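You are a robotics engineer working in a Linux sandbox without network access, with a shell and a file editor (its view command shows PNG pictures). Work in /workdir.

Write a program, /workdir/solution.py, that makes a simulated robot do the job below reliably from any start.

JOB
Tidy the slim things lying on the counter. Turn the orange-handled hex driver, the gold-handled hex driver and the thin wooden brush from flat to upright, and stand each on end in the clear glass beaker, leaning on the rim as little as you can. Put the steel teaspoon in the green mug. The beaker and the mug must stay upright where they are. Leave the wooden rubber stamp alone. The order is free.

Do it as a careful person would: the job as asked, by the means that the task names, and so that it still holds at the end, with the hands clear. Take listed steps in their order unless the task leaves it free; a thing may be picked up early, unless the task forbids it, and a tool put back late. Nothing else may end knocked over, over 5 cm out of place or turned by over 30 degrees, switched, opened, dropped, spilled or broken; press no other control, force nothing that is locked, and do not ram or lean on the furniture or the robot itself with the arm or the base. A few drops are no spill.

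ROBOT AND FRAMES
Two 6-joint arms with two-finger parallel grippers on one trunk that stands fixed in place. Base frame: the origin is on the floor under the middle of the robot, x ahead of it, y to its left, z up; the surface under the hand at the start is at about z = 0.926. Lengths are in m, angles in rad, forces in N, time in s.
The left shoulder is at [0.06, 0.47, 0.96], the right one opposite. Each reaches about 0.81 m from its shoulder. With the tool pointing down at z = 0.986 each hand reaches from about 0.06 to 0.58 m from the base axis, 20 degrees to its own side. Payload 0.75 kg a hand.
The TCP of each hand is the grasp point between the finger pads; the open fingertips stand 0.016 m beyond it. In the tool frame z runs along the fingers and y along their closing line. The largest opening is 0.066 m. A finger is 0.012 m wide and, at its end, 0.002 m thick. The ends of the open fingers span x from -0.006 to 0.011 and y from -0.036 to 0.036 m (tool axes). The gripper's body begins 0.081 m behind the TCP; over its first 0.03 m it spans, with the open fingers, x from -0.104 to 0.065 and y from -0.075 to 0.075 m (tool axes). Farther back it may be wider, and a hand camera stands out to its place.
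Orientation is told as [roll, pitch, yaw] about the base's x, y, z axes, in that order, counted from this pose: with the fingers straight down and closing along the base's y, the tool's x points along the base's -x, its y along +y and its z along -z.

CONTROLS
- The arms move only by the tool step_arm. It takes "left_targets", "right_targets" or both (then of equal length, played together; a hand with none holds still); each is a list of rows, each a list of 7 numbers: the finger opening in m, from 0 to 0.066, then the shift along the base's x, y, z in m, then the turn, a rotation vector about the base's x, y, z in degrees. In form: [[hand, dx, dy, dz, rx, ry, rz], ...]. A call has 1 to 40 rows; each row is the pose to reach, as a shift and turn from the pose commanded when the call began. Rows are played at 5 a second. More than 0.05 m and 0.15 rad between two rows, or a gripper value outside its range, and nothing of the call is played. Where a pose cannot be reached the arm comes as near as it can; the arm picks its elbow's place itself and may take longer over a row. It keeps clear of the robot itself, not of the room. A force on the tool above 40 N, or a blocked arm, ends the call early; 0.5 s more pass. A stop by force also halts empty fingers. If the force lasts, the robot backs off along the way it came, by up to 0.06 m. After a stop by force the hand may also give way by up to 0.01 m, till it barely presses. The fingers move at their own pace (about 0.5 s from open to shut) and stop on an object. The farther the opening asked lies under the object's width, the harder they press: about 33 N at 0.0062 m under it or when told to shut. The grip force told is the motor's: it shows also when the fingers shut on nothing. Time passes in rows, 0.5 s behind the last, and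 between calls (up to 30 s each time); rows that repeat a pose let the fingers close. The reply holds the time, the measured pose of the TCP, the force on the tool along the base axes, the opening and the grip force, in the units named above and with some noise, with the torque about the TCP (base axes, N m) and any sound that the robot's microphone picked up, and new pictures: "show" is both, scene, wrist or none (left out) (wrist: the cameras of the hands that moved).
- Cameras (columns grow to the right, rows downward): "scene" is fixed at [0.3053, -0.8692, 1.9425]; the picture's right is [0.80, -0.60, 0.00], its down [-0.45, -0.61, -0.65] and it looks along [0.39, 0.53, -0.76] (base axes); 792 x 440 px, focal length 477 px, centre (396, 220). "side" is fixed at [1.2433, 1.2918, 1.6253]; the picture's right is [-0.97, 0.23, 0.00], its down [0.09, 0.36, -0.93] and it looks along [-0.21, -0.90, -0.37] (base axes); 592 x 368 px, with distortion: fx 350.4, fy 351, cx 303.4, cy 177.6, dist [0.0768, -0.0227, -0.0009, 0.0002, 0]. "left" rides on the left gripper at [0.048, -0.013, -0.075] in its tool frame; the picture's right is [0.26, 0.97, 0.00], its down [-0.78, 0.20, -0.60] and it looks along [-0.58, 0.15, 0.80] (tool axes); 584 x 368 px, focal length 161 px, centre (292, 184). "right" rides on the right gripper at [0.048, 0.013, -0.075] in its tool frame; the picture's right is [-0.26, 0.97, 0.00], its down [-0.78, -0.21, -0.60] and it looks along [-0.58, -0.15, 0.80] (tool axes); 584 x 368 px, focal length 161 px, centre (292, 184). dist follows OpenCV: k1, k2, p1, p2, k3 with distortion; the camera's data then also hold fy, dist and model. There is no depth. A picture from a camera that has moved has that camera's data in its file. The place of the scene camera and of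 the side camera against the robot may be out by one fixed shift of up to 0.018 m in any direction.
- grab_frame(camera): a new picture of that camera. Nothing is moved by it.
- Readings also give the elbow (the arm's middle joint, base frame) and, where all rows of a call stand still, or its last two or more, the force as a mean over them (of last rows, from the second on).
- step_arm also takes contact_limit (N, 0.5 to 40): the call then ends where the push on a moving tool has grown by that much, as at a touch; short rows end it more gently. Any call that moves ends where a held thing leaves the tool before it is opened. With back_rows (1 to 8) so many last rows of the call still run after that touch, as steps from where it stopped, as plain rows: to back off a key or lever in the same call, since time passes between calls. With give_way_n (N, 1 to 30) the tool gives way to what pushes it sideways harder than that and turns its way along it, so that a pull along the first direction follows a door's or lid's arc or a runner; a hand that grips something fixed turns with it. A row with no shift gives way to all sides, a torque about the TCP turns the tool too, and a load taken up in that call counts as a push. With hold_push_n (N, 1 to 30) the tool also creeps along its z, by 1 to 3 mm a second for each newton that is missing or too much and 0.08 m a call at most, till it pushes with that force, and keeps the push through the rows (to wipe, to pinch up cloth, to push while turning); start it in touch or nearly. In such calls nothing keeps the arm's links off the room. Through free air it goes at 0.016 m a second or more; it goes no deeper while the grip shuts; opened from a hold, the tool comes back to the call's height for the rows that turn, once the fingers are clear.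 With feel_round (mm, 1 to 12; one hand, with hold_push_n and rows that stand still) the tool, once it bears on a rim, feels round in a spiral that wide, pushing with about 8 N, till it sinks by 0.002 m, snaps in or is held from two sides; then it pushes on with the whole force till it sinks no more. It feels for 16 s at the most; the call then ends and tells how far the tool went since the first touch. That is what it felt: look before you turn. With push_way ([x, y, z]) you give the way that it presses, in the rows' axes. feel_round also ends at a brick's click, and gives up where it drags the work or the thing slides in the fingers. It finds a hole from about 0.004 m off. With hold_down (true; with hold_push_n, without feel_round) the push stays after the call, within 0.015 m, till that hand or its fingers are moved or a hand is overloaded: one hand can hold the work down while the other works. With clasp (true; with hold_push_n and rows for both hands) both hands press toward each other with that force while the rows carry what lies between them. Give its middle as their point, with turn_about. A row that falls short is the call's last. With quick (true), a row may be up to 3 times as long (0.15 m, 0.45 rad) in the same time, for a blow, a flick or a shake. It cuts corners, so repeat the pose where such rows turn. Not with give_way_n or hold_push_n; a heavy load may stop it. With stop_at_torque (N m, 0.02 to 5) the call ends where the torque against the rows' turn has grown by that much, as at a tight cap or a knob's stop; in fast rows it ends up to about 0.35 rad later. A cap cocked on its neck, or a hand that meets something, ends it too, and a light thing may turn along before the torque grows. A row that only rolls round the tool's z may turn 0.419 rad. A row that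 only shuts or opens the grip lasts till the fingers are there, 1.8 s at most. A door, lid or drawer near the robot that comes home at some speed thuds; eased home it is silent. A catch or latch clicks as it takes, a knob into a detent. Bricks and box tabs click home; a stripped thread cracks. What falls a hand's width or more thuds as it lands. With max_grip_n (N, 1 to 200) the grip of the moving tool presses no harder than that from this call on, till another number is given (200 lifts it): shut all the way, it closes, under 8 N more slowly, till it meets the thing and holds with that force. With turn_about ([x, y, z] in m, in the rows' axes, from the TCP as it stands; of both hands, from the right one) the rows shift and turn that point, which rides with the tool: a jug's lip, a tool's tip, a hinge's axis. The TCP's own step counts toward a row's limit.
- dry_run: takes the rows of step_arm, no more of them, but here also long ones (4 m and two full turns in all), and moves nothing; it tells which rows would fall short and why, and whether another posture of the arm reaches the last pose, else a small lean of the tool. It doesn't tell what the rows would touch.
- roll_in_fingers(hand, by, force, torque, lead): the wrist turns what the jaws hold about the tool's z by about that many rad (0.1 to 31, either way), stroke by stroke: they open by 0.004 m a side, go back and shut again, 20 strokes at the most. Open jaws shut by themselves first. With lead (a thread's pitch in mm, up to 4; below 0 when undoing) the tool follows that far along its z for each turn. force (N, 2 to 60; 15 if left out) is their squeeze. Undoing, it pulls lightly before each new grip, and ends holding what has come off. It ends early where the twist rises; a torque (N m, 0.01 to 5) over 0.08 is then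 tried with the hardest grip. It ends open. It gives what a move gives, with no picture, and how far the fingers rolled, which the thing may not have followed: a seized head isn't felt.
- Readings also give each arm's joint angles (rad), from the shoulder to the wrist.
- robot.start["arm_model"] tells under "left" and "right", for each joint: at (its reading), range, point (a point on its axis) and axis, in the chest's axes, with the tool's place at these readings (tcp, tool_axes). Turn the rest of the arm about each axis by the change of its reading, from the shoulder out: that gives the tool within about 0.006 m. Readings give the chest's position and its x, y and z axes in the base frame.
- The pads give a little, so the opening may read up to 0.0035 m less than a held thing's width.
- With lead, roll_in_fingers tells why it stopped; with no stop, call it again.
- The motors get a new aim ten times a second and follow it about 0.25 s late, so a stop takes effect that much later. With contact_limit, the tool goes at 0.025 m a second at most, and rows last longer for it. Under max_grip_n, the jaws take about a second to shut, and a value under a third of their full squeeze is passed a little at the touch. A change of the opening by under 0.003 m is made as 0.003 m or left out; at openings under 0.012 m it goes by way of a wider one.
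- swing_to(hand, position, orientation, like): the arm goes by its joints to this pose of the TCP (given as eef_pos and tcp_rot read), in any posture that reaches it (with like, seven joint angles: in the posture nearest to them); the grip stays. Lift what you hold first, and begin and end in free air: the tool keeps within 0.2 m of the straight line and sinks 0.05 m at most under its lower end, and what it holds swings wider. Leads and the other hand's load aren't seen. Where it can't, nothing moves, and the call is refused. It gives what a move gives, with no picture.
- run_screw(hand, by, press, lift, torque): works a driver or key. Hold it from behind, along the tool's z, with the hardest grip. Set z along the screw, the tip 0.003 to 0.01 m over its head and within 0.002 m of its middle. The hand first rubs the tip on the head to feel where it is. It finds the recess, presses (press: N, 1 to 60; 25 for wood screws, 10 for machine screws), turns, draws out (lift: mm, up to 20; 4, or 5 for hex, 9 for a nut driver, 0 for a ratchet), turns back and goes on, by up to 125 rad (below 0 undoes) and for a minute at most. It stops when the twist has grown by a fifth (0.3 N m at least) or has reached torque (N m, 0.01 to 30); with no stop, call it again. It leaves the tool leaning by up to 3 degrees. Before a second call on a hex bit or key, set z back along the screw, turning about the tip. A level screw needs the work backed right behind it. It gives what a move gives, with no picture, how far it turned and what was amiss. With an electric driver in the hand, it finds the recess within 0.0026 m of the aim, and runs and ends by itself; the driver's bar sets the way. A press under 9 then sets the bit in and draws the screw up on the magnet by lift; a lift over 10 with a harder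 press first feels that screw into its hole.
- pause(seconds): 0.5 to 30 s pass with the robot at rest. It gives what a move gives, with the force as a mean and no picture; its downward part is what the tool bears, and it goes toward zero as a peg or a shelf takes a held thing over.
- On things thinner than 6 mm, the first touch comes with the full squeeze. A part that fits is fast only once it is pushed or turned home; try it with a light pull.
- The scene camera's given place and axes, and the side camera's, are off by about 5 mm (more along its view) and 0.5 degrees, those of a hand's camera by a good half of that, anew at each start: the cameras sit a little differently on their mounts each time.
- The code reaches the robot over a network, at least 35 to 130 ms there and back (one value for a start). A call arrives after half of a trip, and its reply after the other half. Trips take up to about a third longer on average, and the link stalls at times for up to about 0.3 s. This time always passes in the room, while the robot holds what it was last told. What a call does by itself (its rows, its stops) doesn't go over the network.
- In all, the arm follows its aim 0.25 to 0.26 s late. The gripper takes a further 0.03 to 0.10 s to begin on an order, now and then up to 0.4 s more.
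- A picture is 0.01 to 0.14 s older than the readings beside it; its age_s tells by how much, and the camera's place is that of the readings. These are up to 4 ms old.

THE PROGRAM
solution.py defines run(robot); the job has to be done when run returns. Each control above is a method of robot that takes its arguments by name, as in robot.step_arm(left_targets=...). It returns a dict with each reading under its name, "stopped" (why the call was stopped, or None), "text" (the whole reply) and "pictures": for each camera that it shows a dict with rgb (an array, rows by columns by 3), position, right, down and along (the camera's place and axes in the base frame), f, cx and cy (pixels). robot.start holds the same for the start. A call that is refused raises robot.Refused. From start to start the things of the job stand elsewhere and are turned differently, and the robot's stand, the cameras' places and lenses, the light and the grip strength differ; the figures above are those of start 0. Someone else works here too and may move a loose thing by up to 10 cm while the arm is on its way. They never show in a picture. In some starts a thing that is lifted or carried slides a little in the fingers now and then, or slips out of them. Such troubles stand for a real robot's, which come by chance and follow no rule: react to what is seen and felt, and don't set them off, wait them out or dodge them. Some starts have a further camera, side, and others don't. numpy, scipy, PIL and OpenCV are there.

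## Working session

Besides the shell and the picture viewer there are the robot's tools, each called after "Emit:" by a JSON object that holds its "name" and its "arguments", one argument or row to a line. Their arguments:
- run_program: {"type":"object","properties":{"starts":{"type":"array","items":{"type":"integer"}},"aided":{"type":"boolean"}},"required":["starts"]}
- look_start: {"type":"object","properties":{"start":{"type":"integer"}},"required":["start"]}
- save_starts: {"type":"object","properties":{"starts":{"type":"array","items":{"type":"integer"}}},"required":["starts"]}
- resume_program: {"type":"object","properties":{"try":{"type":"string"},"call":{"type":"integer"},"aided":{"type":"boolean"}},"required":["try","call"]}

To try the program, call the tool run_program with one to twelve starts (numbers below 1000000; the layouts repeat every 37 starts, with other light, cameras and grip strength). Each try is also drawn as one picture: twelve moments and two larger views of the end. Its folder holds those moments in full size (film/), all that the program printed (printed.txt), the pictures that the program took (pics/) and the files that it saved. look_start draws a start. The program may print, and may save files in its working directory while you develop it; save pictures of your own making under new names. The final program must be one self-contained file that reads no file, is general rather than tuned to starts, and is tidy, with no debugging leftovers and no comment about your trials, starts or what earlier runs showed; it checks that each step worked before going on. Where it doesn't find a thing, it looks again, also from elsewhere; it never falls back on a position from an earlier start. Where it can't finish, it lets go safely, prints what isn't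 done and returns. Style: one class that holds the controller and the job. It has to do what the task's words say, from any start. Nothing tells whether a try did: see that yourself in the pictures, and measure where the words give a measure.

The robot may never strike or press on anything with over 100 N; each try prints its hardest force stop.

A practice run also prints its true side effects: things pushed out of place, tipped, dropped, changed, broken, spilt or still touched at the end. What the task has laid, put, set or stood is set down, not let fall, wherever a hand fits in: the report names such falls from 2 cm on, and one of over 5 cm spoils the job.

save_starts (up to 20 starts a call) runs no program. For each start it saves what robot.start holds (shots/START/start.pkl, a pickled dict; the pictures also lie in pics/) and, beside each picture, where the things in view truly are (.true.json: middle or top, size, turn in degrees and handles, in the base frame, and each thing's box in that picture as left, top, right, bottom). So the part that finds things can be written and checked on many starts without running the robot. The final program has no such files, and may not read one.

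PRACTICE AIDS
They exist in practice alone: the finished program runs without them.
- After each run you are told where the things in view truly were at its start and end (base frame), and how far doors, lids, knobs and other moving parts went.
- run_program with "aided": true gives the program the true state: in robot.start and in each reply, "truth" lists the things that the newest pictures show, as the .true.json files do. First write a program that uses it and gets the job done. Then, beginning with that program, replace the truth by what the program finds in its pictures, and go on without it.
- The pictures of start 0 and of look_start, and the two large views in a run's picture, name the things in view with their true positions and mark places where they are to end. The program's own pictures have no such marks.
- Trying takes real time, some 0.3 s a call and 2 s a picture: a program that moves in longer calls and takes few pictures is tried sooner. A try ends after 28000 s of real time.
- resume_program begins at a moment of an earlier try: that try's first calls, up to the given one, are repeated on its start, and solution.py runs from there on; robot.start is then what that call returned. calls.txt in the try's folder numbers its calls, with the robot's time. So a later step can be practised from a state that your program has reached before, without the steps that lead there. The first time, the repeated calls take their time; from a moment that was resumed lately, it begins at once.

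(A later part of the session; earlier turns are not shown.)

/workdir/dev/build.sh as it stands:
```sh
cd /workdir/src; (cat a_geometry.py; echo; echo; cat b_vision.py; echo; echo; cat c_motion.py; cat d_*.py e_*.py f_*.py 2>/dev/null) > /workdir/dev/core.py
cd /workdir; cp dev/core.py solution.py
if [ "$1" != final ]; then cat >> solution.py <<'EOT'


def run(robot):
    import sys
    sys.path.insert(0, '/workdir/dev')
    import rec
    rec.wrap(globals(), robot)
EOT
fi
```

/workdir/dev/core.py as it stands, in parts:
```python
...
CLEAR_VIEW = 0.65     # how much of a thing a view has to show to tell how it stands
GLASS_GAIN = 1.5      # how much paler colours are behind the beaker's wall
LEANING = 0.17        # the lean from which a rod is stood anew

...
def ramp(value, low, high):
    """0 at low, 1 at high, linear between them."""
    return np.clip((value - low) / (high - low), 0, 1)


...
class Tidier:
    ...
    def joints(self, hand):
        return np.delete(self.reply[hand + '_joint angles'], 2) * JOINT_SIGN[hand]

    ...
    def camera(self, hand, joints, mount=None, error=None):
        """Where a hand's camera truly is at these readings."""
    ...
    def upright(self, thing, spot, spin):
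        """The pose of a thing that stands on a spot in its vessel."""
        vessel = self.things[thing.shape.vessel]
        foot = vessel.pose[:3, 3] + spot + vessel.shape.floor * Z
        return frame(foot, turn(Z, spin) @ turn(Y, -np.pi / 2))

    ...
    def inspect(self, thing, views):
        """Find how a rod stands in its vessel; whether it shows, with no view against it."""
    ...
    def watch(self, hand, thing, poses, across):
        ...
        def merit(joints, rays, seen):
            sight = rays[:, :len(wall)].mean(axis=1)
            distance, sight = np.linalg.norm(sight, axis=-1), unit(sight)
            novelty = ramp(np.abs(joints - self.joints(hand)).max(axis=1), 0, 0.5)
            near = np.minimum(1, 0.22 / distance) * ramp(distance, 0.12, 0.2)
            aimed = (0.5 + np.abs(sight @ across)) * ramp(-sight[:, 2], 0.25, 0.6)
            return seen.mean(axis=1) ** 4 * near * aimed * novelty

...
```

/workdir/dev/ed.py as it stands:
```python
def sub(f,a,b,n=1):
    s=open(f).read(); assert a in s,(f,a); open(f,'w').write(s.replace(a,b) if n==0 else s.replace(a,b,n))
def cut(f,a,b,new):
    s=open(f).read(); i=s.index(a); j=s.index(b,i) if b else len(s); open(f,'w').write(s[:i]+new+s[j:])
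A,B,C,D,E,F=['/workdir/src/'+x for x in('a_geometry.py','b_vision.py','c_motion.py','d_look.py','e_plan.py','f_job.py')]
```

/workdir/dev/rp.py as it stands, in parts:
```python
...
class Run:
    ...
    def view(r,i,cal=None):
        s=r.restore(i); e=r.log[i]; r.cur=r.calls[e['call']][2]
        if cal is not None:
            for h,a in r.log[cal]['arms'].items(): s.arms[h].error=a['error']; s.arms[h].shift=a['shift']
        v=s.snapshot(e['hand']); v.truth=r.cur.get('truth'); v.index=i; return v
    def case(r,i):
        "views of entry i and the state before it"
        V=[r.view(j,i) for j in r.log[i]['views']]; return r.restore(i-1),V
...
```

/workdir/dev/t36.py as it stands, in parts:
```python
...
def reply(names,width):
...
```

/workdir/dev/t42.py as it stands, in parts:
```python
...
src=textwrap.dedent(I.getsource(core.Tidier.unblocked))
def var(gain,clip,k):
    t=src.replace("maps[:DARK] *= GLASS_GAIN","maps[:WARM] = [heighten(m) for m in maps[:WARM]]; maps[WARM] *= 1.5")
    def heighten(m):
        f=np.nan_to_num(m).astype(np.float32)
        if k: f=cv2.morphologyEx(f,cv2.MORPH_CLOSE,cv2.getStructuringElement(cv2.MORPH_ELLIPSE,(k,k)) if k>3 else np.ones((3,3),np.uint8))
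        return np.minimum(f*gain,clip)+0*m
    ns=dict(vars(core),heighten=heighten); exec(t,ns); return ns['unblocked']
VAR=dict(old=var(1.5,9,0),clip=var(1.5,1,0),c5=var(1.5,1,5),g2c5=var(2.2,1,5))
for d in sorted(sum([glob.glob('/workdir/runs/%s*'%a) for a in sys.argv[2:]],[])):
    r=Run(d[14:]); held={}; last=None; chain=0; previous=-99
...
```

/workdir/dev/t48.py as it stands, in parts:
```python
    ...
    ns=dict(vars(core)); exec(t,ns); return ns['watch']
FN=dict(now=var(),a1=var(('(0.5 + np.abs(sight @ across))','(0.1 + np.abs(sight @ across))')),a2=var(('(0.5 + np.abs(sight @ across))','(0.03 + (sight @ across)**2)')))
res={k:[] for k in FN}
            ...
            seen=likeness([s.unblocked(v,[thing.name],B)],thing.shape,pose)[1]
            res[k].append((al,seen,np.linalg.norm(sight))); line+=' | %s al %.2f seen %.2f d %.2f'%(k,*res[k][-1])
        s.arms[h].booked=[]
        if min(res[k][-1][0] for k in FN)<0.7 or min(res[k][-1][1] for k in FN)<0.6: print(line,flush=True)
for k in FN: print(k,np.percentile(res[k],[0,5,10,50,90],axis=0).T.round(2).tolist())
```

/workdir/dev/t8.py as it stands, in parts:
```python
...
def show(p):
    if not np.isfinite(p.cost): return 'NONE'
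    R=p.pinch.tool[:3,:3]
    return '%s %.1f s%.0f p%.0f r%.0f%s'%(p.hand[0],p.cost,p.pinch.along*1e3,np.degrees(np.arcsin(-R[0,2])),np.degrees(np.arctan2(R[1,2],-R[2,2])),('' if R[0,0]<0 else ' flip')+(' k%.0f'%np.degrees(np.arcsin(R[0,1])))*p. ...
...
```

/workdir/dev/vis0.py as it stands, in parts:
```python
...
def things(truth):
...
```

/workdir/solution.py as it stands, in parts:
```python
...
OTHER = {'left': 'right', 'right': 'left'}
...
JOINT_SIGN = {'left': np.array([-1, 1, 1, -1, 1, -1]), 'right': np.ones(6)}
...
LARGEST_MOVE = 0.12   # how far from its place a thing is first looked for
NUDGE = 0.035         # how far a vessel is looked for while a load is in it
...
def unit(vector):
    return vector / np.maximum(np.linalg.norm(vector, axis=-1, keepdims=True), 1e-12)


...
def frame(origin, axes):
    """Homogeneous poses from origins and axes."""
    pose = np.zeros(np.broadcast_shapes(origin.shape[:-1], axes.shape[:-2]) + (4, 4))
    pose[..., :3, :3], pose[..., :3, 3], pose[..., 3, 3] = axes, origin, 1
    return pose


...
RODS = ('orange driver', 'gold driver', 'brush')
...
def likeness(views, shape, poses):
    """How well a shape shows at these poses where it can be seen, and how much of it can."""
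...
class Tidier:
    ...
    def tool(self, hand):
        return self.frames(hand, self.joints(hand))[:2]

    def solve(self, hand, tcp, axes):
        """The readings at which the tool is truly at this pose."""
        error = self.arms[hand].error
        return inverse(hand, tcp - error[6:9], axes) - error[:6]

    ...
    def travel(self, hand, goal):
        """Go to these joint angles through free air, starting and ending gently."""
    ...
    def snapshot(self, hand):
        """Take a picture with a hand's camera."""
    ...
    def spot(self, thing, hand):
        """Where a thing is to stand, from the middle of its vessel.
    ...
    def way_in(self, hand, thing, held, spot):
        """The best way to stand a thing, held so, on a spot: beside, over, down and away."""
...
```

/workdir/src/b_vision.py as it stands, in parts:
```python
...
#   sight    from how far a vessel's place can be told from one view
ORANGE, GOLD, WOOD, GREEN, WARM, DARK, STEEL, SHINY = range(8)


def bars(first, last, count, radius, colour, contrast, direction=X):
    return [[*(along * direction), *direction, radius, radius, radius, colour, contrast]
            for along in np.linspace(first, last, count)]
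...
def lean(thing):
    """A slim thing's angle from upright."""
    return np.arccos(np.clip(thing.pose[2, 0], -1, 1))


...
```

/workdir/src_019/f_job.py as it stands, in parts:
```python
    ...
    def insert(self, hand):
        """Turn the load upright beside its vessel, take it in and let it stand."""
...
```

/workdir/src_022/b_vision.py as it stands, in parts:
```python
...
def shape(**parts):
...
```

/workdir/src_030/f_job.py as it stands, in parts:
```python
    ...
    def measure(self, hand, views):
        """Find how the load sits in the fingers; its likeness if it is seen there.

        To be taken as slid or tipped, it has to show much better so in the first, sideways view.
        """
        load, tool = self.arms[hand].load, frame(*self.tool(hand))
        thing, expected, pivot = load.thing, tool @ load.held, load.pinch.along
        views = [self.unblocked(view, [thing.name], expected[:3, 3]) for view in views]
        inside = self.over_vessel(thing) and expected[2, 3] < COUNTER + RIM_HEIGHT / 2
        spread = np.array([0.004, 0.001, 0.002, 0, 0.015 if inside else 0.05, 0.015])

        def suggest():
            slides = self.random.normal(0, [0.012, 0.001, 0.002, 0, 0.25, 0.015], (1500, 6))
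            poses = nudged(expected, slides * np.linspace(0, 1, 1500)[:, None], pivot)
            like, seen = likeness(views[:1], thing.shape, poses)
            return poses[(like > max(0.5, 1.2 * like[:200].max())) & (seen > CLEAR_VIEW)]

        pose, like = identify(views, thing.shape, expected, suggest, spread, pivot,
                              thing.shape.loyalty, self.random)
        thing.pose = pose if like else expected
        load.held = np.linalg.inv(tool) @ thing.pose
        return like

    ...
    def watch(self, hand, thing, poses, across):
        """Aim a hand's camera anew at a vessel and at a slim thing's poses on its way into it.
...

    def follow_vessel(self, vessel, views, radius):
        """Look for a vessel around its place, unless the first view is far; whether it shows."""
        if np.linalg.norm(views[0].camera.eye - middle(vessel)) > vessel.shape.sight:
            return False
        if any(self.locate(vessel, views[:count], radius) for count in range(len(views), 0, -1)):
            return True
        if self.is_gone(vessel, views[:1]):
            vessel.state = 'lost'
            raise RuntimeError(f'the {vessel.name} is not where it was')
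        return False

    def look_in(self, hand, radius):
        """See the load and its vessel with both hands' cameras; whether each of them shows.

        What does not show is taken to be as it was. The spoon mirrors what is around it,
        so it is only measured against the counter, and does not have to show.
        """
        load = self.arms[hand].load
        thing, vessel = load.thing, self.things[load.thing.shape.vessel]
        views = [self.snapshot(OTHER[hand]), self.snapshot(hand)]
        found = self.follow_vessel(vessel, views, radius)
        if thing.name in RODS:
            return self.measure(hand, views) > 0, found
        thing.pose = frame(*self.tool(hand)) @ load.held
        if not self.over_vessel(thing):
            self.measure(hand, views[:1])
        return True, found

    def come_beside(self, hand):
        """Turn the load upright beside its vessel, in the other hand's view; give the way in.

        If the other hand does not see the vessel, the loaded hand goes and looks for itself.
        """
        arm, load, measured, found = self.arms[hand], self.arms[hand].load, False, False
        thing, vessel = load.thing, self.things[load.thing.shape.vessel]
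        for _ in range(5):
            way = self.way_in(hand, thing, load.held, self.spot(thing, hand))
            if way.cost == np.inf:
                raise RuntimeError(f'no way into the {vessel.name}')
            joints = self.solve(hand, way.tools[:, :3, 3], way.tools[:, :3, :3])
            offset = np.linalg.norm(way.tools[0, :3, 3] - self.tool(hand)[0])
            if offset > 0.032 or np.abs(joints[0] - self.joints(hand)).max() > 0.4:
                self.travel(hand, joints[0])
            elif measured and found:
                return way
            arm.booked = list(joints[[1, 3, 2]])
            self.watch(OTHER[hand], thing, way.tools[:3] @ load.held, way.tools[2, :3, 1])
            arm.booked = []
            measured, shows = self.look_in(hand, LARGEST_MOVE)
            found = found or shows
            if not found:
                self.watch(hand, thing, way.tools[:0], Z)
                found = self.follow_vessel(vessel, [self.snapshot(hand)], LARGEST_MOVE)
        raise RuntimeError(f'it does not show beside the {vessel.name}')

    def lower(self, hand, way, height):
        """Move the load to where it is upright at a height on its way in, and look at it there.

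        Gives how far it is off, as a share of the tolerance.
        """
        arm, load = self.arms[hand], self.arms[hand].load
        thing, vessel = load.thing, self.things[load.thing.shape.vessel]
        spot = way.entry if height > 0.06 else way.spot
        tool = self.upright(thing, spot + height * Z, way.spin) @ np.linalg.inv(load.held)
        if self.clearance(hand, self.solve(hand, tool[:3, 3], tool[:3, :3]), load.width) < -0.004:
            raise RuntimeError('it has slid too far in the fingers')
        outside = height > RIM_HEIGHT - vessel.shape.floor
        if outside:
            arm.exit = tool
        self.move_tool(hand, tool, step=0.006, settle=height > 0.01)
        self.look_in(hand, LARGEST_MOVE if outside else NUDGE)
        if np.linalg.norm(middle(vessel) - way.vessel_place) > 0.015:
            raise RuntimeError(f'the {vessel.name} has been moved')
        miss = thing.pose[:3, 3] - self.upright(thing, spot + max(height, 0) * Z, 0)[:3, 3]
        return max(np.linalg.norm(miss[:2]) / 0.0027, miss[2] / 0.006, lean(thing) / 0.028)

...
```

```bash
cd /workdir/dev; cat t40.py t41.py; python - <<'EOF'
s=open('t42.py').read()
a=s.index('def var('); b=s.index('for d in sorted')
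s=s[:a]+'''def var(gain,clip):
    t=src.replace("maps[:DARK] *= GLASS_GAIN","maps[:DARK] = np.minimum(maps[:DARK] * np.float16(%r)[:, None, None], %r)"%(gain,clip))
    ns=dict(vars(core)); exec(t,ns); return ns['unblocked']
VAR=dict(old=var([1.5]*5,9),g2=var([2.2,2.2,1.5,1,1.5],1),g2c=var([2.2,2.2,1.5,1,1.5],1.2),g3=var([3,3,1.5,1,1.5],1.2))
'''+s[b:]
open('t42.py','w').write(s)
EOF
export OMP_NUM_THREADS=1; (python t42.py /tmp/m1.pkl 030 023_start6 &  python t42.py /tmp/m2.pkl 026 027_start1 ; wait); python t43.py /tmp/m1.pkl /tmp/m2.pkl
```

```text
"benchmark of inspect: per-view likeness of the expected pose and of the best alternative"
from rp import *
import core
R=[]
for d in sorted(sum([glob.glob('/workdir/runs/%s*'%a) for a in sys.argv[2:]],[])):
    r=Run(d[14:]); done=set()
    for i,e in enumerate(r.log):
        if e['kind']!='inspect' or tuple(e['views']) in done or len(e['views'])!=2: continue
        done.add(tuple(e['views'])); s,V=r.case(i)
        where=r.log[e['views'][0]]['where']
        if 'stand_rod' not in where: continue
        T=[t for v in V for t in (v.truth or [])]
        for n in RODS:
            s=r.restore(i-1); t=s.things[n]
            if t.state!='standing': continue
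            B=s.things['beaker']; U=[s.unblocked(v,[n],middle(B)) for v in V]; row=dict(run=d[14:],i=i,name=n,fresh=n==e['name'] or False,before=np.degrees(lean(t)))
            c=[x for x in T if x['name']==('lacquer brush' if n=='brush' else 'hex driver') and x['tilt']>30]
            row['truth']=sorted({90-x['tilt'] for x in c})
            got={}
            def spy(views,shape,expected,suggest,spread,pivot,loyalty,random):
                a=fit(views,shape,expected,spread,pivot,(5,3,2))[0]; b=fit(views,shape,climb(views,shape,suggest(),spread,pivot,random)[0],spread,pivot,(5,3,2))[0]
                for k,p in (('exp',a),('alt',b)): got[k]=dict(lean=np.degrees(np.arccos(p[2,0])),pool=likeness(views,shape,p),each=[likeness([v],shape,p) for v in views])
                return a,0
            core.identify=spy; s.random=np.random.default_rng(0); s.inspect(t,V); row.update(got); R.append(row)
pickle.dump(R,open(sys.argv[1],'wb'))
import pickle,numpy as np
np.set_printoptions(suppress=True,linewidth=200,precision=2)
R=sum([pickle.load(open('i%d.pkl'%k,'rb')) for k in (1,2)],[]); ev=lambda l,s:l*np.sqrt(s/(s+1.5))
print(len(R))
for r in R:
    a,b=r['exp'],r['alt']; ratio=ev(*b['pool'])/max(ev(*a['pool']),1e-3)
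    if (b['lean']>8 and ratio>1.0) or max(r['truth'] or [0])>8 or a['pool'][0]<0.45:
        print(r['run'],r['i'],r['name'][:3],'F' if r['fresh'] else ' ',r['truth'],'exp %.0f'%a['lean'],np.ravel(a['pool']),np.ravel(a['each']),'alt %.0f'%b['lean'],np.ravel(b['pool']),np.ravel(b['each']),'ratio %.2f'%ratio)
orange driver over
   old    n 106 marks 6.9 few 1 like 0.92 zero 0 wl10 0.78| dpitch med 0.20 p90 0.67 max 2.1| dfoot med 1.3 p90 2.7 max 5.7 | true lean err mean 0.54 max 2.3
   g2     n 106 marks 6.9 few 1 like 0.92 zero 0 wl10 0.79| dpitch med 0.23 p90 0.50 max 1.8| dfoot med 1.3 p90 2.6 max 5.3 | true lean err mean 0.49 max 2.1
   g2c    n 106 marks 6.9 few 1 like 0.92 zero 0 wl10 0.79| dpitch med 0.22 p90 0.54 max 2.0| dfoot med 1.3 p90 2.7 max 5.8 | true lean err mean 0.50 max 2.1
   g3     n 106 marks 6.9 few 1 like 0.92 zero 0 wl10 0.79| dpitch med 0.23 p90 0.48 max 1.6| dfoot med 1.3 p90 2.7 max 4.9 | true lean err mean 0.52 max 2.1
orange driver mid
   old    n 97 marks 6.9 few 0 like 0.89 zero 0 wl10 0.72| dpitch med 0.13 p90 0.48 max 1.1| dfoot med 1.0 p90 2.5 max 12.9 | true lean err mean 0.45 max 1.4
   g2     n 97 marks 7.0 few 0 like 0.89 zero 0 wl10 0.75| dpitch med 0.14 p90 0.43 max 1.4| dfoot med 1.0 p90 2.0 max 4.3 | true lean err mean 0.55 max 3.3
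   g2c    n 97 marks 7.0 few 0 like 0.89 zero 0 wl10 0.74| dpitch med 0.13 p90 0.43 max 1.4| dfoot med 1.0 p90 2.1 max 4.4 | true lean err mean 0.53 max 3.2
   g3     n 97 marks 7.0 few 0 like 0.90 zero 0 wl10 0.75| dpitch med 0.15 p90 0.43 max 1.6| dfoot med 1.0 p90 2.2 max 4.3 | true lean err mean 0.57 max 3.4
orange driver low
   old    n 104 marks 6.5 few 0 like 0.81 zero 0 wl10 0.57| dpitch med 0.15 p90 0.63 max 1.6| dfoot med 1.2 p90 2.4 max 3.8 | true lean err mean 0.44 max 1.0
   g2     n 104 marks 6.8 few 0 like 0.86 zero 0 wl10 0.68| dpitch med 0.15 p90 0.61 max 1.6| dfoot med 1.3 p90 2.4 max 6.6 | true lean err mean 0.47 max 1.3
   g2c    n 104 marks 6.8 few 0 like 0.86 zero 0 wl10 0.68| dpitch med 0.13 p90 0.55 max 1.5| dfoot med 1.2 p90 2.2 max 3.8 | true lean err mean 0.46 max 1.1
   g3     n 104 marks 6.9 few 0 like 0.87 zero 0 wl10 0.72| dpitch med 0.15 p90 0.64 max 1.6| dfoot med 1.3 p90 2.4 max 6.7 | true lean err mean 0.50 max 1.3
gold driver over
   old    n 100 marks 6.6 few 0 like 0.93 zero 0 wl10 0.81| dpitch med 0.31 p90 0.71 max 1.9| dfoot med 1.4 p90 2.8 max 5.1 | true lean err mean 0.49 max 3.1
   g2     n 100 marks 6.6 few 0 like 0.92 zero 0 wl10 0.79| dpitch med 0.28 p90 0.79 max 1.7| dfoot med 1.5 p90 2.7 max 3.9 | true lean err mean 0.55 max 2.1
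   g2c    n 100 marks 6.6 few 0 like 0.92 zero 0 wl10 0.79| dpitch med 0.31 p90 0.81 max 1.9| dfoot med 1.5 p90 2.7 max 3.9 | true lean err mean 0.51 max 1.7
   g3     n 100 marks 6.6 few 0 like 0.92 zero 0 wl10 0.80| dpitch med 0.31 p90 0.79 max 1.7| dfoot med 1.5 p90 2.7 max 3.8 | true lean err mean 0.56 max 2.1
gold driver mid
   old    n 95 marks 5.2 few 23 like 0.89 zero 0 wl10 0.68| dpitch med 0.27 p90 0.97 max 3.0| dfoot med 1.5 p90 3.1 max 7.5 | true lean err mean 0.56 max 1.7
   g2     n 95 marks 5.3 few 21 like 0.87 zero 1 wl10 0.71| dpitch med 0.24 p90 0.96 max 2.7| dfoot med 1.5 p90 3.1 max 7.3 | true lean err mean 0.52 max 2.3
   g2c    n 95 marks 5.3 few 19 like 0.88 zero 1 wl10 0.70| dpitch med 0.26 p90 0.97 max 2.3| dfoot med 1.5 p90 2.8 max 6.3 | true lean err mean 0.52 max 2.1
   g3     n 95 marks 5.3 few 19 like 0.88 zero 1 wl10 0.72| dpitch med 0.28 p90 0.89 max 2.4| dfoot med 1.5 p90 3.2 max 6.5 | true lean err mean 0.54 max 2.3
gold driver low
   old    n 110 marks 4.5 few 31 like 0.85 zero 0 wl10 0.65| dpitch med 0.20 p90 0.64 max 18.5| dfoot med 1.4 p90 2.6 max 28.8 | true lean err mean 1.09 max 17.3
   g2     n 110 marks 4.7 few 31 like 0.85 zero 0 wl10 0.66| dpitch med 0.18 p90 0.63 max 1.2| dfoot med 1.4 p90 2.5 max 5.7 | true lean err mean 0.55 max 1.3
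   g2c    n 110 marks 4.7 few 30 like 0.86 zero 0 wl10 0.66| dpitch med 0.20 p90 0.61 max 7.8| dfoot med 1.4 p90 2.5 max 13.7 | true lean err mean 0.57 max 1.8
   g3     n 110 marks 4.8 few 31 like 0.86 zero 0 wl10 0.70| dpitch med 0.22 p90 0.61 max 1.2| dfoot med 1.4 p90 2.6 max 5.5 | true lean err mean 0.53 max 1.6
brush over
   old    n 96 marks 5.9 few 1 like 0.95 zero 0 wl10 0.94| dpitch med 0.18 p90 0.71 max 6.7| dfoot med 1.6 p90 3.2 max 17.4 | true lean err mean 0.49 max 3.5
   g2     n 96 marks 5.9 few 1 like 0.95 zero 0 wl10 0.89| dpitch med 0.16 p90 0.61 max 6.6| dfoot med 1.5 p90 3.6 max 17.3 | true lean err mean 0.47 max 2.2
   g2c    n 96 marks 5.9 few 1 like 0.95 zero 0 wl10 0.92| dpitch med 0.17 p90 0.65 max 6.6| dfoot med 1.5 p90 3.5 max 17.3 | true lean err mean 0.48 max 3.0
   g3     n 96 marks 5.9 few 1 like 0.95 zero 0 wl10 0.92| dpitch med 0.17 p90 0.65 max 6.6| dfoot med 1.5 p90 3.5 max 17.3 | true lean err mean 0.48 max 3.0
brush mid
   old    n 80 marks 5.8 few 0 like 0.94 zero 0 wl10 0.90| dpitch med 0.15 p90 0.54 max 1.3| dfoot med 1.4 p90 2.5 max 5.6 | true lean err mean 0.50 max 1.7
   g2     n 80 marks 5.8 few 0 like 0.94 zero 0 wl10 0.89| dpitch med 0.15 p90 0.50 max 1.5| dfoot med 1.4 p90 2.4 max 4.8 | true lean err mean 0.53 max 1.5
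   g2c    n 80 marks 5.8 few 0 like 0.94 zero 0 wl10 0.90| dpitch med 0.15 p90 0.48 max 1.4| dfoot med 1.4 p90 2.3 max 5.5 | true lean err mean 0.50 max 1.5
   g3     n 80 marks 5.8 few 0 like 0.94 zero 0 wl10 0.90| dpitch med 0.15 p90 0.48 max 1.4| dfoot med 1.4 p90 2.3 max 5.5 | true lean err mean 0.50 max 1.5
brush low
   old    n 96 marks 4.6 few 27 like 0.87 zero 1 wl10 0.77| dpitch med 0.22 p90 0.94 max 2.0| dfoot med 1.6 p90 3.6 max 7.0 | true lean err mean 0.54 max 1.2
   g2     n 96 marks 4.5 few 27 like 0.85 zero 1 wl10 0.75| dpitch med 0.25 p90 0.98 max 2.1| dfoot med 1.6 p90 3.4 max 6.8 | true lean err mean 0.53 max 1.6
   g2c    n 96 marks 4.5 few 27 like 0.86 zero 1 wl10 0.76| dpitch med 0.22 p90 0.81 max 2.0| dfoot med 1.5 p90 3.2 max 7.2 | true lean err mean 0.52 max 1.3
   g3     n 96 marks 4.5 few 27 like 0.86 zero 1 wl10 0.76| dpitch med 0.22 p90 0.81 max 2.0| dfoot med 1.5 p90 3.2 max 7.2 | true lean err mean 0.52 max 1.3
023_start67 106 gold driver z 19 [16.2 16.6  8.7 15.7] [0.21, 0.23, 0.53, 0.46] [nan, nan, nan, nan]
023_start67 110 gold driver z 19 [16.3 16.6  8.7 15.9] [0.19, 0.22, 0.55, 0.56] [nan, nan, nan, nan]
023_start67 114 gold driver z 5 [15.7 16.1  8.6 15.8] [0.54, 0.52, 0.56, 0.7] [nan, nan, nan, nan]
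030_start137 149 gold driver z 12 [17.7 35.8 35.7 35.9] [0.87, 0.73, 0.73, 0.78] [17.3, -0.3, -0.2, -0.0]
030_start137 153 gold driver z 19 [ 6.4 36.7 36.5 36.8] [0.89, 0.7, 0.7, 0.7] [-7.1, -0.4, -0.5, -0.2]
030_start137 157 gold driver z 17 [ 6.4 37.1 36.9 37.2] [0.87, 0.7, 0.7, 0.7] [-3.7, 0.6, 0.4, 0.7]
030_start137 161 gold driver z 7 [ 5.4 36.9 36.7 36.9] [0.85, 0.86, 0.86, 0.92] [-4.6, 0.1, -0.0, 0.2]
```

```bash
cd /workdir && PYTHONPATH=dev python - <<'EOF'
from ed import *
sub(A,"""GLASS_GAIN = 1.5      # how much paler colours are behind the beaker's wall
""","""TIPPED = 0.08         # the turn of a rod in the fingers from which it is looked at again
""")
sub(B,"""ORANGE, GOLD, WOOD, GREEN, WARM, DARK, STEEL, SHINY = range(8)
""","""ORANGE, GOLD, WOOD, GREEN, WARM, DARK, STEEL, SHINY = range(8)

# How much paler the first colours are behind the beaker's wall.
GLASS_GAIN = np.array([2.5, 2.5, 1.5, 1.5, 1.5])[:, None, None]
""")
sub(D,"""            maps[:DARK] *= GLASS_GAIN
""","""            maps[:DARK] = np.minimum(GLASS_GAIN * maps[:DARK], 1)
""")
sub(F,"""            novelty = ramp(np.abs(joints - self.joints(hand)).max(axis=1), 0, 0.5)
""","""            novelty = ramp(np.linalg.norm(wall[0] - rays[:, 0] - eye, axis=-1), 0, 0.1)
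""")
sub(F,"(0.5 + np.abs(sight @ across))","(0.25 + np.abs(sight @ across))")
sub(F,"""        vessel = self.things[thing.shape.vessel]
        wall = np.concatenate(""","""        vessel, eye = self.things[thing.shape.vessel], self.camera(hand, self.joints(hand)).eye
        wall = np.concatenate(""")
EOF
sh dev/build.sh; cd dev; cat > t49.py <<'EOF'
"replay every logged inspect with the present code"
from rp import *
n=0; bad=0
for d in sorted(sum([glob.glob('/workdir/runs/%s*'%a) for a in sys.argv[1:]],[])):
    r=Run(d[14:])
    for i,e in enumerate(r.log):
        if e['kind']!='inspect': continue
        s,V=r.case(i); t=s.things[e['name']]; s.random=np.random.default_rng(0)
        ok=s.inspect(t,V); old=np.degrees(np.arccos(e['things'][e['name']][1][2,0])); new=np.degrees(lean(t)); n+=1
        T=[x for v in V for x in (v.truth or []) if x['name']==('lacquer brush' if t.name=='brush' else 'hex driver') and x['tilt']>30]
        if ok!=bool(e['ok']) or not ok or max(old,new)>5: print(d[14:],i,t.name,bool(e['ok']),'%.1f'%old,'->',ok,'%.1f'%new,sorted({90-x['tilt'] for x in T}),flush=True)
print(n)
EOF
export OMP_NUM_THREADS=1; (python t49.py 030 > /tmp/a.txt & python t49.py 026 027_start142 025_start8[79] > /tmp/b.txt; wait); cat /tmp/a.txt /tmp/b.txt
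```

```text
030_start137 165 gold driver True 25.9 -> True 25.9 [-26, 0]
030_start137 171 gold driver True 26.5 -> True 27.0 [-26, 0]
030_start137 174 gold driver True 26.8 -> True 27.1 [-26, 0]
030_start137 257 brush True 1.2 -> False 1.1 [-1, 1]
76
025_start87 126 orange driver True 27.6 -> True 29.4 []
025_start87 186 brush False 1.5 -> True 3.9 []
025_start87 189 brush True 7.1 -> True 6.8 []
025_start89 151 gold driver False 2.0 -> False 2.0 []
026_start100 110 gold driver True 30.9 -> True 28.5 [0, 15]
026_start100 113 gold driver True 30.6 -> True 30.7 [0, 15]
026_start100 116 gold driver True 31.1 -> True 30.9 [0, 15]
026_start101 58 orange driver False 14.2 -> True 31.2 [-15]
026_start101 61 orange driver True 31.5 -> True 31.4 [-15]
026_start101 64 orange driver True 31.4 -> True 31.5 [-15]
026_start101 67 orange driver True 31.6 -> True 31.5 [-15]
026_start102 54 orange driver True 24.9 -> True 24.4 [-25]
026_start102 57 orange driver True 25.1 -> True 25.1 [-25]
026_start102 60 orange driver True 25.0 -> True 25.0 [-25]
026_start103 58 orange driver True 31.9 -> True 29.8 [-27]
026_start103 61 orange driver True 33.2 -> True 33.1 [-26]
026_start103 64 orange driver True 33.4 -> True 33.5 [-26]
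026_start104 151 brush True 5.2 -> True 5.2 [-5]
026_start105 135 gold driver True 17.4 -> True 13.2 [-16, -1]
026_start105 138 gold driver False 17.4 -> True 17.8 [-16, -1]
026_start105 141 gold driver True 15.9 -> True 18.1 [-16, -1]
026_start105 144 gold driver True 16.7 -> True 19.4 [-15, -1]
026_start105 147 gold driver False 16.7 -> False 16.7 [-18, -14]
026_start105 150 gold driver True 18.8 -> False 16.7 [-19, -13]
026_start106 175 brush True 13.6 -> True 11.9 [12]
026_start108 54 orange driver True 31.3 -> True 31.7 [15]
026_start108 57 orange driver True 30.5 -> True 30.5 [15]
026_start108 60 orange driver True 30.5 -> True 30.4 [15]
026_start109 133 gold driver True 22.9 -> True 22.9 [0, 23]
026_start109 136 gold driver True 23.5 -> True 23.3 [0, 23]
026_start109 139 gold driver True 25.6 -> True 23.4 [0, 23]
026_start110 92 gold driver True 13.1 -> True 13.1 [-6, 0]
026_start110 95 gold driver True 10.4 -> True 10.9 [0, 6]
026_start110 98 gold driver True 11.0 -> True 10.9 [0, 6]
026_start110 101 gold driver True 10.9 -> True 10.9 [0, 6]
026_start111 54 orange driver True 20.9 -> True 20.5 [-10]
026_start111 57 orange driver True 20.3 -> True 19.9 [-10]
026_start111 60 orange driver True 20.6 -> True 20.0 [-10]
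027_start142 99 gold driver True 0.4 -> False 0.4 []
027_start142 134 orange driver False 0.2 -> False 0.2 []
83
```

```bash
cd /workdir && PYTHONPATH=dev python - <<'EOF'
from ed import *
sub(F,"""        To be taken as slid or tipped, it has to show much better so in the first, sideways view.
""","""        To be taken as slid or tipped, it has to show much better so to the other hand.
""")
sub(F,"""            like, seen = likeness(views[:1], thing.shape, poses)
""","""            like, seen = likeness([view for view in views if view.hand != hand], thing.shape, poses)
""")
sub(F,"""    def follow_vessel(self, vessel, views, radius):""","""    def watch_way(self, hand, way):
        \"\"\"Have the other hand watch a load's way in from a new side, without blocking it.\"\"\"
        arm, tools = self.arms[hand], way.tools[[1, 3, 2]]
        arm.booked = list(self.solve(hand, tools[:, :3, 3], tools[:, :3, :3]))
        self.watch(OTHER[hand], arm.load.thing, way.tools[:3] @ arm.load.held, tools[-1, :3, 1])
        arm.booked = []

    def follow_vessel(self, vessel, views, radius):""")
cut(F,"    def look_in(self","        thing.pose = frame(*self.tool(hand)) @ load.held\n        if not self.over_vessel",'''    def look_in(self, hand, way, radius):
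        """See the load and its vessel with both hands' cameras; whether each of them shows.

        What does not show is taken to be as it was, and a rod that seems to have tipped
        is looked at from a second side. The spoon mirrors what is around it,
        so it is only measured against the counter, and does not have to show.
        """
        load = self.arms[hand].load
        thing, vessel, former = load.thing, self.things[load.thing.shape.vessel], load.held
        views = [self.snapshot(OTHER[hand]), self.snapshot(hand)]
        found = self.follow_vessel(vessel, views, radius)
        if thing.name in RODS:
            like = self.measure(hand, views)
            if load.held[:3, 0] @ former[:3, 0] < np.cos(TIPPED):
                load.held = former
                self.watch_way(hand, way)
                like = self.measure(hand, [*views, self.snapshot(OTHER[hand])])
            return like > 0, found
''')
cut(F,"        arm, load, measured, found = self.arms[hand], self.arms[hand].load, False, False","            found = found or shows",'''        load, measured, found = self.arms[hand].load, False, False
        thing, vessel = load.thing, self.things[load.thing.shape.vessel]
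        for _ in range(5):
            way = self.way_in(hand, thing, load.held, self.spot(thing, hand))
            if way.cost == np.inf:
                raise RuntimeError(f'no way into the {vessel.name}')
            joints = self.solve(hand, way.tools[0, :3, 3], way.tools[0, :3, :3])
            offset = np.linalg.norm(way.tools[0, :3, 3] - self.tool(hand)[0])
            if offset > 0.032 or np.abs(joints - self.joints(hand)).max() > 0.4:
                self.travel(hand, joints)
            elif measured and found:
                return way
            self.watch_way(hand, way)
            measured, shows = self.look_in(hand, way, LARGEST_MOVE)
''')
sub(F,"self.look_in(hand, LARGEST_MOVE if outside else NUDGE)","self.look_in(hand, way, LARGEST_MOVE if outside else NUDGE)")
EOF
sh dev/build.sh; diff src_030/f_job.py src/f_job.py; awk 'length>100' solution.py; cd dev; python - <<'EOF'
s=open('t48.py').read()
a=s.index('FN=dict('); b=s.index('res={')
s=s[:a]+'FN=dict(now=var())\n'+s[b:]
s=s.replace("line+=' | %s al %.2f seen %.2f d %.2f'%(k,*res[k][-1])","""line+=' | %s al %.2f seen %.2f d %.2f'%(k,*res[k][-1])
            s.reply[o+'_joint angles']=np.insert(got[0]*JOINT_SIGN[o],2,0).tolist(); f(s,o,thing,way.tools[:3]@L.held,way.tools[2,:3,1]); c2=s.camera(o,got[1]); s2=B+0.09*Z-c2.eye
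            ang.append(np.degrees(np.arccos(unit(s2)@unit(sight)))); line+=' second %.0f deg'%ang[-1]""").replace("res={","ang=[]; res={")+"print(np.percentile(ang,[0,10,25,50,90]).round(0))\n"
open('t48.py','w').write(s)
EOF
OMP_NUM_THREADS=1 python t48.py 030
```

```text
77c77
<         To be taken as slid or tipped, it has to show much better so in the first, sideways view.
---
>         To be taken as slid or tipped, it has to show much better so to the other hand.
88c88
<             like, seen = likeness(views[:1], thing.shape, poses)
---
>             like, seen = likeness([view for view in views if view.hand != hand], thing.shape, poses)
235c235
<         vessel = self.things[thing.shape.vessel]
---
>         vessel, eye = self.things[thing.shape.vessel], self.camera(hand, self.joints(hand)).eye
244c244
<             novelty = ramp(np.abs(joints - self.joints(hand)).max(axis=1), 0, 0.5)
---
>             novelty = ramp(np.linalg.norm(wall[0] - rays[:, 0] - eye, axis=-1), 0, 0.1)
246c246
<             aimed = (0.5 + np.abs(sight @ across)) * ramp(-sight[:, 2], 0.25, 0.6)
---
>             aimed = (0.25 + np.abs(sight @ across)) * ramp(-sight[:, 2], 0.25, 0.6)
251a252,258
>     def watch_way(self, hand, way):
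>         """Have the other hand watch a load's way in from a new side, without blocking it."""
>         arm, tools = self.arms[hand], way.tools[[1, 3, 2]]
>         arm.booked = list(self.solve(hand, tools[:, :3, 3], tools[:, :3, :3]))
>         self.watch(OTHER[hand], arm.load.thing, way.tools[:3] @ arm.load.held, tools[-1, :3, 1])
>         arm.booked = []
> 
263c270
<     def look_in(self, hand, radius):
---
>     def look_in(self, hand, way, radius):
266c273,274
<         What does not show is taken to be as it was. The spoon mirrors what is around it,
---
>         What does not show is taken to be as it was, and a rod that seems to have tipped
>         is looked at from a second side. The spoon mirrors what is around it,
270c278
<         thing, vessel = load.thing, self.things[load.thing.shape.vessel]
---
>         thing, vessel, former = load.thing, self.things[load.thing.shape.vessel], load.held
274c282,287
<             return self.measure(hand, views) > 0, found
---
>             like = self.measure(hand, views)
>             if load.held[:3, 0] @ former[:3, 0] < np.cos(TIPPED):
>                 load.held = former
>                 self.watch_way(hand, way)
>                 like = self.measure(hand, [*views, self.snapshot(OTHER[hand])])
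>             return like > 0, found
285c298
<         arm, load, measured, found = self.arms[hand], self.arms[hand].load, False, False
---
>         load, measured, found = self.arms[hand].load, False, False
291c304
<             joints = self.solve(hand, way.tools[:, :3, 3], way.tools[:, :3, :3])
---
>             joints = self.solve(hand, way.tools[0, :3, 3], way.tools[0, :3, :3])
293,294c306,307
<             if offset > 0.032 or np.abs(joints[0] - self.joints(hand)).max() > 0.4:
<                 self.travel(hand, joints[0])
---
>             if offset > 0.032 or np.abs(joints - self.joints(hand)).max() > 0.4:
>                 self.travel(hand, joints)
297,300c310,311
<             arm.booked = list(joints[[1, 3, 2]])
<             self.watch(OTHER[hand], thing, way.tools[:3] @ load.held, way.tools[2, :3, 1])
<             arm.booked = []
<             measured, shows = self.look_in(hand, LARGEST_MOVE)
---
>             self.watch_way(hand, way)
>             measured, shows = self.look_in(hand, way, LARGEST_MOVE)
322c333
<         self.look_in(hand, LARGEST_MOVE if outside else NUDGE)
---
>         self.look_in(hand, way, LARGEST_MOVE if outside else NUDGE)
030_start133 73 gold  | now al 0.98 seen 0.43 d 0.38 second 10 deg
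030_start135 39 orang | now al 0.66 seen 0.87 d 0.25 second 56 deg
030_start137 125 gold  | now al 0.91 seen 0.43 d 0.32 second 21 deg
030_start137 178 gold  | now al 0.88 seen 0.19 d 0.36 second 12 deg
now [[0.66, 0.75, 0.8, 0.98, 1.0], [0.19, 0.43, 0.77, 0.87, 0.95], [0.25, 0.25, 0.26, 0.34, 0.4]]
[ 3.  7. 10. 13. 24.]
```

```bash
cd /workdir && PYTHONPATH=dev python - <<'EOF'
from ed import *
sub(F,"eye, axis=-1), 0, 0.1)","eye, axis=-1), 0, 0.18)")
EOF
sh dev/build.sh; cd dev; OMP_NUM_THREADS=1 python t48.py 030
```

```text
030_start133 73 gold  | now al 0.98 seen 0.43 d 0.38 second 2 deg
030_start135 39 orang | now al 0.66 seen 0.87 d 0.25 second 54 deg
030_start137 125 gold  | now al 0.91 seen 0.43 d 0.32 second 58 deg
030_start137 178 gold  | now al 0.88 seen 0.19 d 0.36 second 29 deg
now [[0.66, 0.75, 0.83, 0.97, 1.0], [0.19, 0.43, 0.77, 0.87, 0.95], [0.25, 0.25, 0.26, 0.33, 0.39]]
[ 1.  3.  7. 15. 33.]
```

```bash
cd /workdir && PYTHONPATH=dev python - <<'EOF'
from ed import *
sub(F,"novelty = ramp(np.linalg.norm(wall[0] - rays[:, 0] - eye, axis=-1), 0, 0.18)","novelty = ramp(np.linalg.norm(sight - unit(wall.mean(axis=0) - eye), axis=-1), 0, 0.35)")
EOF
sh dev/build.sh; cd dev; export OMP_NUM_THREADS=1; (python t48.py 030 > /tmp/a.txt & python t48.py 027 025_start8 > /tmp/b.txt; wait); cat /tmp/a.txt /tmp/b.txt
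```

```text
030_start133 73 gold  | now al 0.98 seen 0.43 d 0.38 second 32 deg
030_start135 39 orang | now al 0.66 seen 0.87 d 0.25 second 60 deg
030_start137 125 gold  | now al 0.91 seen 0.43 d 0.32 second 62 deg
030_start137 178 gold  | now al 0.88 seen 0.19 d 0.36 second 21 deg
now [[0.66, 0.82, 0.86, 0.96, 1.0], [0.19, 0.43, 0.77, 0.87, 0.95], [0.23, 0.26, 0.28, 0.33, 0.39]]
[15. 17. 20. 22. 32.]
025_start82 59 gold  | now al 1.00 seen 0.43 d 0.42 second 19 deg
025_start87 143 brush | now al 0.98 seen 0.59 d 0.43 second 22 deg
025_start88 31 orang | now al 0.65 seen 0.73 d 0.33 second 59 deg
027_start115 31 orang | now al 0.59 seen 0.83 d 0.28 second 58 deg
027_start99 62 gold  | now al 1.00 seen 0.43 d 0.26 second 17 deg
now [[0.59, 0.81, 0.84, 0.97, 1.0], [0.43, 0.7, 0.8, 0.87, 0.95], [0.22, 0.24, 0.26, 0.33, 0.5]]
[12. 17. 19. 20. 34.]
```

```bash
cd /workdir && grep -v "locate beaker" runs/030_start132/trace.txt | cut -c1-150 | awk '$1>=135 && $1<=262'; grep -v "locate beaker" runs/030_start132/trace.txt | cut -c1-150 | awk '$1>=355'
```

```text
137 #69 inspect orange driver True [] foot [15.6 -7.4  7.2] lean [0.6 0.3]
137 plan gold driver left 3.0 s122 p-0 r15  
139 grip right 0.066 0.066 tipz 281.3
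140 grip left 0.026 0.026 tipz 262.8
155 #71 locate gold driver True [] [0.5447 0.3211 0.934 ] [ 0.155 -0.988  0.   ]
157 glide left [0.556 0.197 0.964] err [-0.8  0.2 -3.1] [ 0.2  0.4 -0.1] tipz 18.3 F [-23.9, 14.1, -5.8]
158 #73 locate gold driver True [] [0.5452 0.3209 0.934 ] [ 0.154 -0.988  0.   ]
159 grip left 0.0134 0.013 tipz 18.5
161 glide left [0.561 0.197 0.948] err [1.  0.2 2.4] [-0.2 -0.3 -0.3] tipz 8.3 F [24.4, -14.5, 3.3]
163 glide left [0.562 0.197 0.941] err [ 0.6 -1.   2.8] [ 0.  -0.6  0.1] tipz 1.9 F [1.2, -0.9, 8.4]
164 grip left 0.0 0.0025 tipz 0.8
165 glide left [0.556 0.196 0.989] err [-0.8 -0.3  1.2] [-0.3 -0.1 -0. ] tipz 47.6 F [-5.3, 3.1, -10.1]
168 PRINT gold driver: it has slipped out of the fingers
172 #75 locate gold driver True [] [0.5913 0.293  0.934 ] [-0.069 -0.998  0.   ]
174 #77 locate gold driver True [] [0.5913 0.2943 0.934 ] [-0.065 -0.998  0.   ]
174 plan gold driver left 4.0 s122 p-8 r15  
175 grip right 0.066 0.066 tipz 281.6
176 grip left 0.026 0.026 tipz 154.5
178 #79 locate gold driver True [] [0.5904 0.293  0.934 ] [-0.065 -0.998  0.   ]
181 glide left [0.574 0.173 0.964] err [-1.4  0.  -0.9] [0.2 0.4 0.3] tipz 20.9 F [9.2, -4.3, -4.1]
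182 #81 locate gold driver True [] [0.5899 0.2931 0.934 ] [-0.065 -0.998  0.   ]
183 grip left 0.0134 0.013 tipz 21.3
185 glide left [0.578 0.171 0.949] err [0.2 0.1 0. ] [-0.2 -0.   0.2] tipz 6.5 F [18.2, -9.4, -0.8]
187 glide left [0.579 0.17  0.942] err [-0.3 -0.   2.3] [-0.  -0.4 -0.1] tipz 2.0 F [-9.4, 4.9, 5.3]
188 grip left 0.0 0.0025 tipz -0.3
189 glide left [0.574 0.173 0.989] err [-0.6  0.6  0.8] [-0.3 -0.4  0.3] tipz 47.7 F [-3.4, 1.2, -10.1]
196 PRINT gold driver: it has slipped out of the fingers
199 #83 locate gold driver True [] [0.565  0.0614 0.934 ] [0.326 0.946 0.   ]
201 #85 locate gold driver True [] [0.5636 0.0612 0.934 ] [0.329 0.944 0.   ]
201 plan gold driver left 4.3 s122 p-0 r-22  
202 grip right 0.066 0.066 tipz 280.8
203 grip left 0.026 0.026 tipz 110.9
209 #87 locate gold driver True [] [0.5646 0.0625 0.934 ] [0.333 0.943 0.   ]
211 glide left [0.595 0.184 0.963] err [ 0.4 -1.3  1.7] [-0.1 -0.5  0.1] tipz 23.2 F [27.4, -14.5, 4.9]
212 #89 locate gold driver True [] [0.5647 0.0627 0.934 ] [0.332 0.943 0.   ]
213 grip left 0.0134 0.013 tipz 23.1
215 glide left [0.601 0.182 0.948] err [ 0.6  0.4 -1.5] [-0.   0.2  0.2] tipz 5.2 F [-25.5, 13.1, -5.4]
217 glide left [0.602 0.182 0.942] err [0.3 0.  2. ] [-0.2 -0.3 -0.2] tipz 2.0 F [14.5, -7.8, 16.2]
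218 grip left 0.0 0.0025 tipz 1.1
219 PRINT gold driver: it has slipped out of the fingers
221 grip left 0.013 0.013 tipz 45.8
222 glide left [0.595 0.184 0.988] err [-1.4  0.4 -1.1] [ 0.2  0.4 -0. ] tipz 45.4 F [-24.3, 13.4, -8.1]
226 #91 locate gold driver False [] [0.557  0.0645 0.977 ] [ 0.335  0.942 -0.002]
229 #93 locate gold driver True [] [0.5778 0.061  0.934 ] [0.342 0.94  0.   ]
231 #95 locate gold driver True [] [0.578  0.0605 0.934 ] [0.339 0.941 0.   ]
231 plan gold driver left 5.2 s122 p-0 r-22  
232 grip right 0.066 0.066 tipz 280.1
233 grip left 0.026 0.026 tipz 132.3
239 #97 locate gold driver True [] [0.5783 0.0615 0.934 ] [0.346 0.938 0.   ]
241 glide left [0.61  0.183 0.963] err [-0.5  0.2 -3.1] [0.2 0.6 0. ] tipz 18.3 F [-27.3, 15.8, -6.9]
242 #99 locate gold driver True [] [0.5785 0.0617 0.934 ] [0.348 0.938 0.   ]
243 grip left 0.0134 0.013 tipz 18.3
245 glide left [0.616 0.181 0.948] err [ 1.7 -0.3  0.5] [-0.4 -0.6 -0.2] tipz 7.3 F [19.5, -10.8, -0.2]
247 glide left [0.618 0.18  0.942] err [ 0.2 -1.4  2.1] [-0.3 -0.1 -0.1] tipz 2.1 F [29.2, -16.7, 2.4]
248 grip left 0.0 0.0025 tipz 1.9
249 glide left [0.611 0.183 0.988] err [-0.5  0.2  4.5] [ 0.  -0.3 -0.3] tipz 51.0 F [5.2, -2.3, -3.2]
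355 #171 inspect orange driver True [] foot [18.2 -8.8  7.4] lean [0.6 0.9]
359 #175 inspect gold driver True [] foot [ 1.1 16.   5.1] lean [-0.1 -0.1]
359 plan spoon right 4.2 s108 p7 r0  
363 grip left 0.066 0.0656 tipz 284.0
364 grip right 0.026 0.0248 tipz 272.0
366 #177 locate spoon True [] [ 0.4439 -0.3469  0.933 ] [0.961 0.277 0.   ]
369 glide right [ 0.555 -0.315  0.963] err [-1.3 -0.6  2.1] [-0.1  0.  -0. ] tipz 22.5 F [9.8, 2.7, -1.6]
370 #179 locate spoon True [] [ 0.4436 -0.3467  0.933 ] [0.961 0.278 0.   ]
371 grip right 0.018 0.0178 tipz 22.5
374 glide right [ 0.552 -0.315  0.947] err [ 0.4 -0.4  0.4] [ 0.  -0.1  0.2] tipz 5.0 F [-12.7, -3.3, 0.7]
376 glide right [ 0.552 -0.315  0.94 ] err [ 1.  -0.2  3.3] [ 0.2 -0.5  0.2] tipz 0.9 F [-9.0, -2.5, 5.4]
377 grip right 0.0 0.0073 tipz 1.0
378 PRINT spoon: it has slipped out of the fingers
380 grip right 0.013 0.013 tipz 35.8
381 glide right [ 0.554 -0.315  0.988] err [1.8 0.1 0.5] [ 0.  -0.1 -0. ] tipz 45.9 F [-26.8, -7.8, -9.1]
386 #181 locate spoon True [] [ 0.447  -0.3522  0.933 ] [0.952 0.307 0.   ]
388 #183 locate spoon True [] [ 0.4464 -0.3461  0.933 ] [0.96  0.279 0.   ]
388 plan spoon right 5.0 s98 p-0 r0  shift
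389 grip left 0.066 0.0656 tipz 283.6
390 grip right 0.026 0.026 tipz 148.0
392 #185 locate spoon True [] [ 0.4485 -0.3514  0.933 ] [0.951 0.31  0.   ]
394 glide right [ 0.545 -0.32   0.963] err [ 0.7 -1.5 -0.5] [ 0.2  0.  -0.1] tipz 19.5 F [2.2, 1.7, -6.5]
395 #187 locate spoon True [] [ 0.4491 -0.3517  0.933 ] [0.948 0.318 0.   ]
396 grip right 0.017 0.017 tipz 20.5
398 glide right [ 0.545 -0.32   0.947] err [-0.2  0.5 -1. ] [-0.  -0.3  0.3] tipz 3.0 F [-12.1, -4.3, -1.1]
400 glide right [ 0.545 -0.32   0.94 ] err [0.  0.5 3. ] [-0.  -0.3  0.2] tipz -0.1 F [-2.5, -0.4, 12.8]
401 grip right 0.0 0.0064 tipz -0.1
402 glide right [ 0.545 -0.32   0.988] err [-0.4 -0.6  2.6] [ 0.  -0.4  0.2] tipz 47.5 F [-1.8, -0.1, -8.1]
406 glide right [ 0.499 -0.292  0.953] err [-1.8 -1.1 -0.4] [-0.1  0.1  0.3] tipz 9.6 F [18.8, 7.7, 0.0]
408 glide right [ 0.499 -0.292  0.943] err [ 2.1 -0.1  5.5] [ 0.6 -0.7 -0.3] tipz 5.5 F [-8.6, -3.3, 14.8]
410 grip right 0.0135 0.0135 tipz 5.2
411 glide right [ 0.5   -0.292  0.999] err [-1.2 -0.2  3.2] [ 0.  -0.1  0. ] tipz 58.7 F [-1.5, -0.1, -7.2]
412 #190 locate spoon True [] [ 0.51   -0.3026  0.933 ] [-0.707  0.708  0.   ]
412 PRINT spoon: it is not where it was
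414 #192 locate spoon True [] [ 0.4226 -0.225   0.933 ] [ 0.751 -0.66   0.   ]
416 #194 locate spoon True [] [ 0.5171 -0.315   0.933 ] [-0.656  0.755  0.   ]
418 #196 locate spoon True [] [ 0.4262 -0.2226  0.933 ] [ 0.725 -0.688  0.   ]
418 plan spoon right 2.1 s98 p15 r0  
419 grip left 0.066 0.0656 tipz 282.8
420 grip right 0.026 0.0265 tipz 149.4
422 #198 locate spoon True [] [ 0.4258 -0.2215  0.933 ] [ 0.722 -0.692  0.   ]
424 glide right [ 0.505 -0.297  0.962] err [ 0.8 -0.5 -2. ] [0.  0.1 0.3] tipz 18.6 F [1.0, 1.9, 4.3]
425 #200 locate spoon True [] [ 0.4255 -0.2217  0.933 ] [ 0.724 -0.69   0.   ]
426 grip right 0.017 0.0175 tipz 17.3
428 glide right [ 0.502 -0.294  0.947] err [-0.4 -0.6 -1.9] [-0.2  0.3 -0. ] tipz 3.3 F [-4.6, -2.1, 2.0]
430 glide right [ 0.501 -0.294  0.94 ] err [ 1.  -1.2  3.4] [ 0.1 -0.5 -0.1] tipz 1.6 F [-11.6, -5.6, 6.9]
431 grip right 0.0 0.0068 tipz 1.4
432 glide right [ 0.505 -0.297  0.987] err [ 0.9 -0.9  2.3] [-0.1 -0.5 -0. ] tipz 47.9 F [3.1, 0.2, -5.3]
437 #203 locate mug True [] [ 0.4482 -0.1708  0.926 ] [0.793 0.609 0.   ]
437 #204 measure spoon False [] tip in thing [97.1  0.  -5.7] pitch 14.5 yaw 0.0 foot [  5.1 -70.5 106.9] lean [0.1 0.6]
439 glide right [ 0.449 -0.181  1.14 ] err [1.8 0.4 3.3] [ 0.3 -0.2 -0.3] tipz 210.5 F [13.6, 3.8, 0.0]
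441 #207 locate mug True [] [ 0.4481 -0.1713  0.926 ] [0.793 0.609 0.   ]
442 glide right [ 0.449 -0.181  1.042] err [-0.1 -0.7 -1.6] [-0.4 -0.6 -0. ] tipz 107.4 F [2.8, -0.8, 6.1]
444 #210 locate mug True [] [ 0.4486 -0.1704  0.926 ] [0.793 0.609 0.   ]
446 grip right 0.0187 0.0187 tipz 106.2
447 glide right [ 0.456 -0.23   1.053] err [-0.1 -1.3  1.6] [-0.4 -0.6  0.2] tipz 121.2 F [0.2, 1.7, -8.4]
448 #212 locate mug True [] [ 0.4485 -0.1706  0.926 ] [0.793 0.609 0.   ]
450 clock {'swing_to': (95, 456), 'step_arm': (242, 2914), 'grab_frame': (113, 170)} wall 3621 cpu 70 sim 720.7 rss 284 began 18:17:26
```

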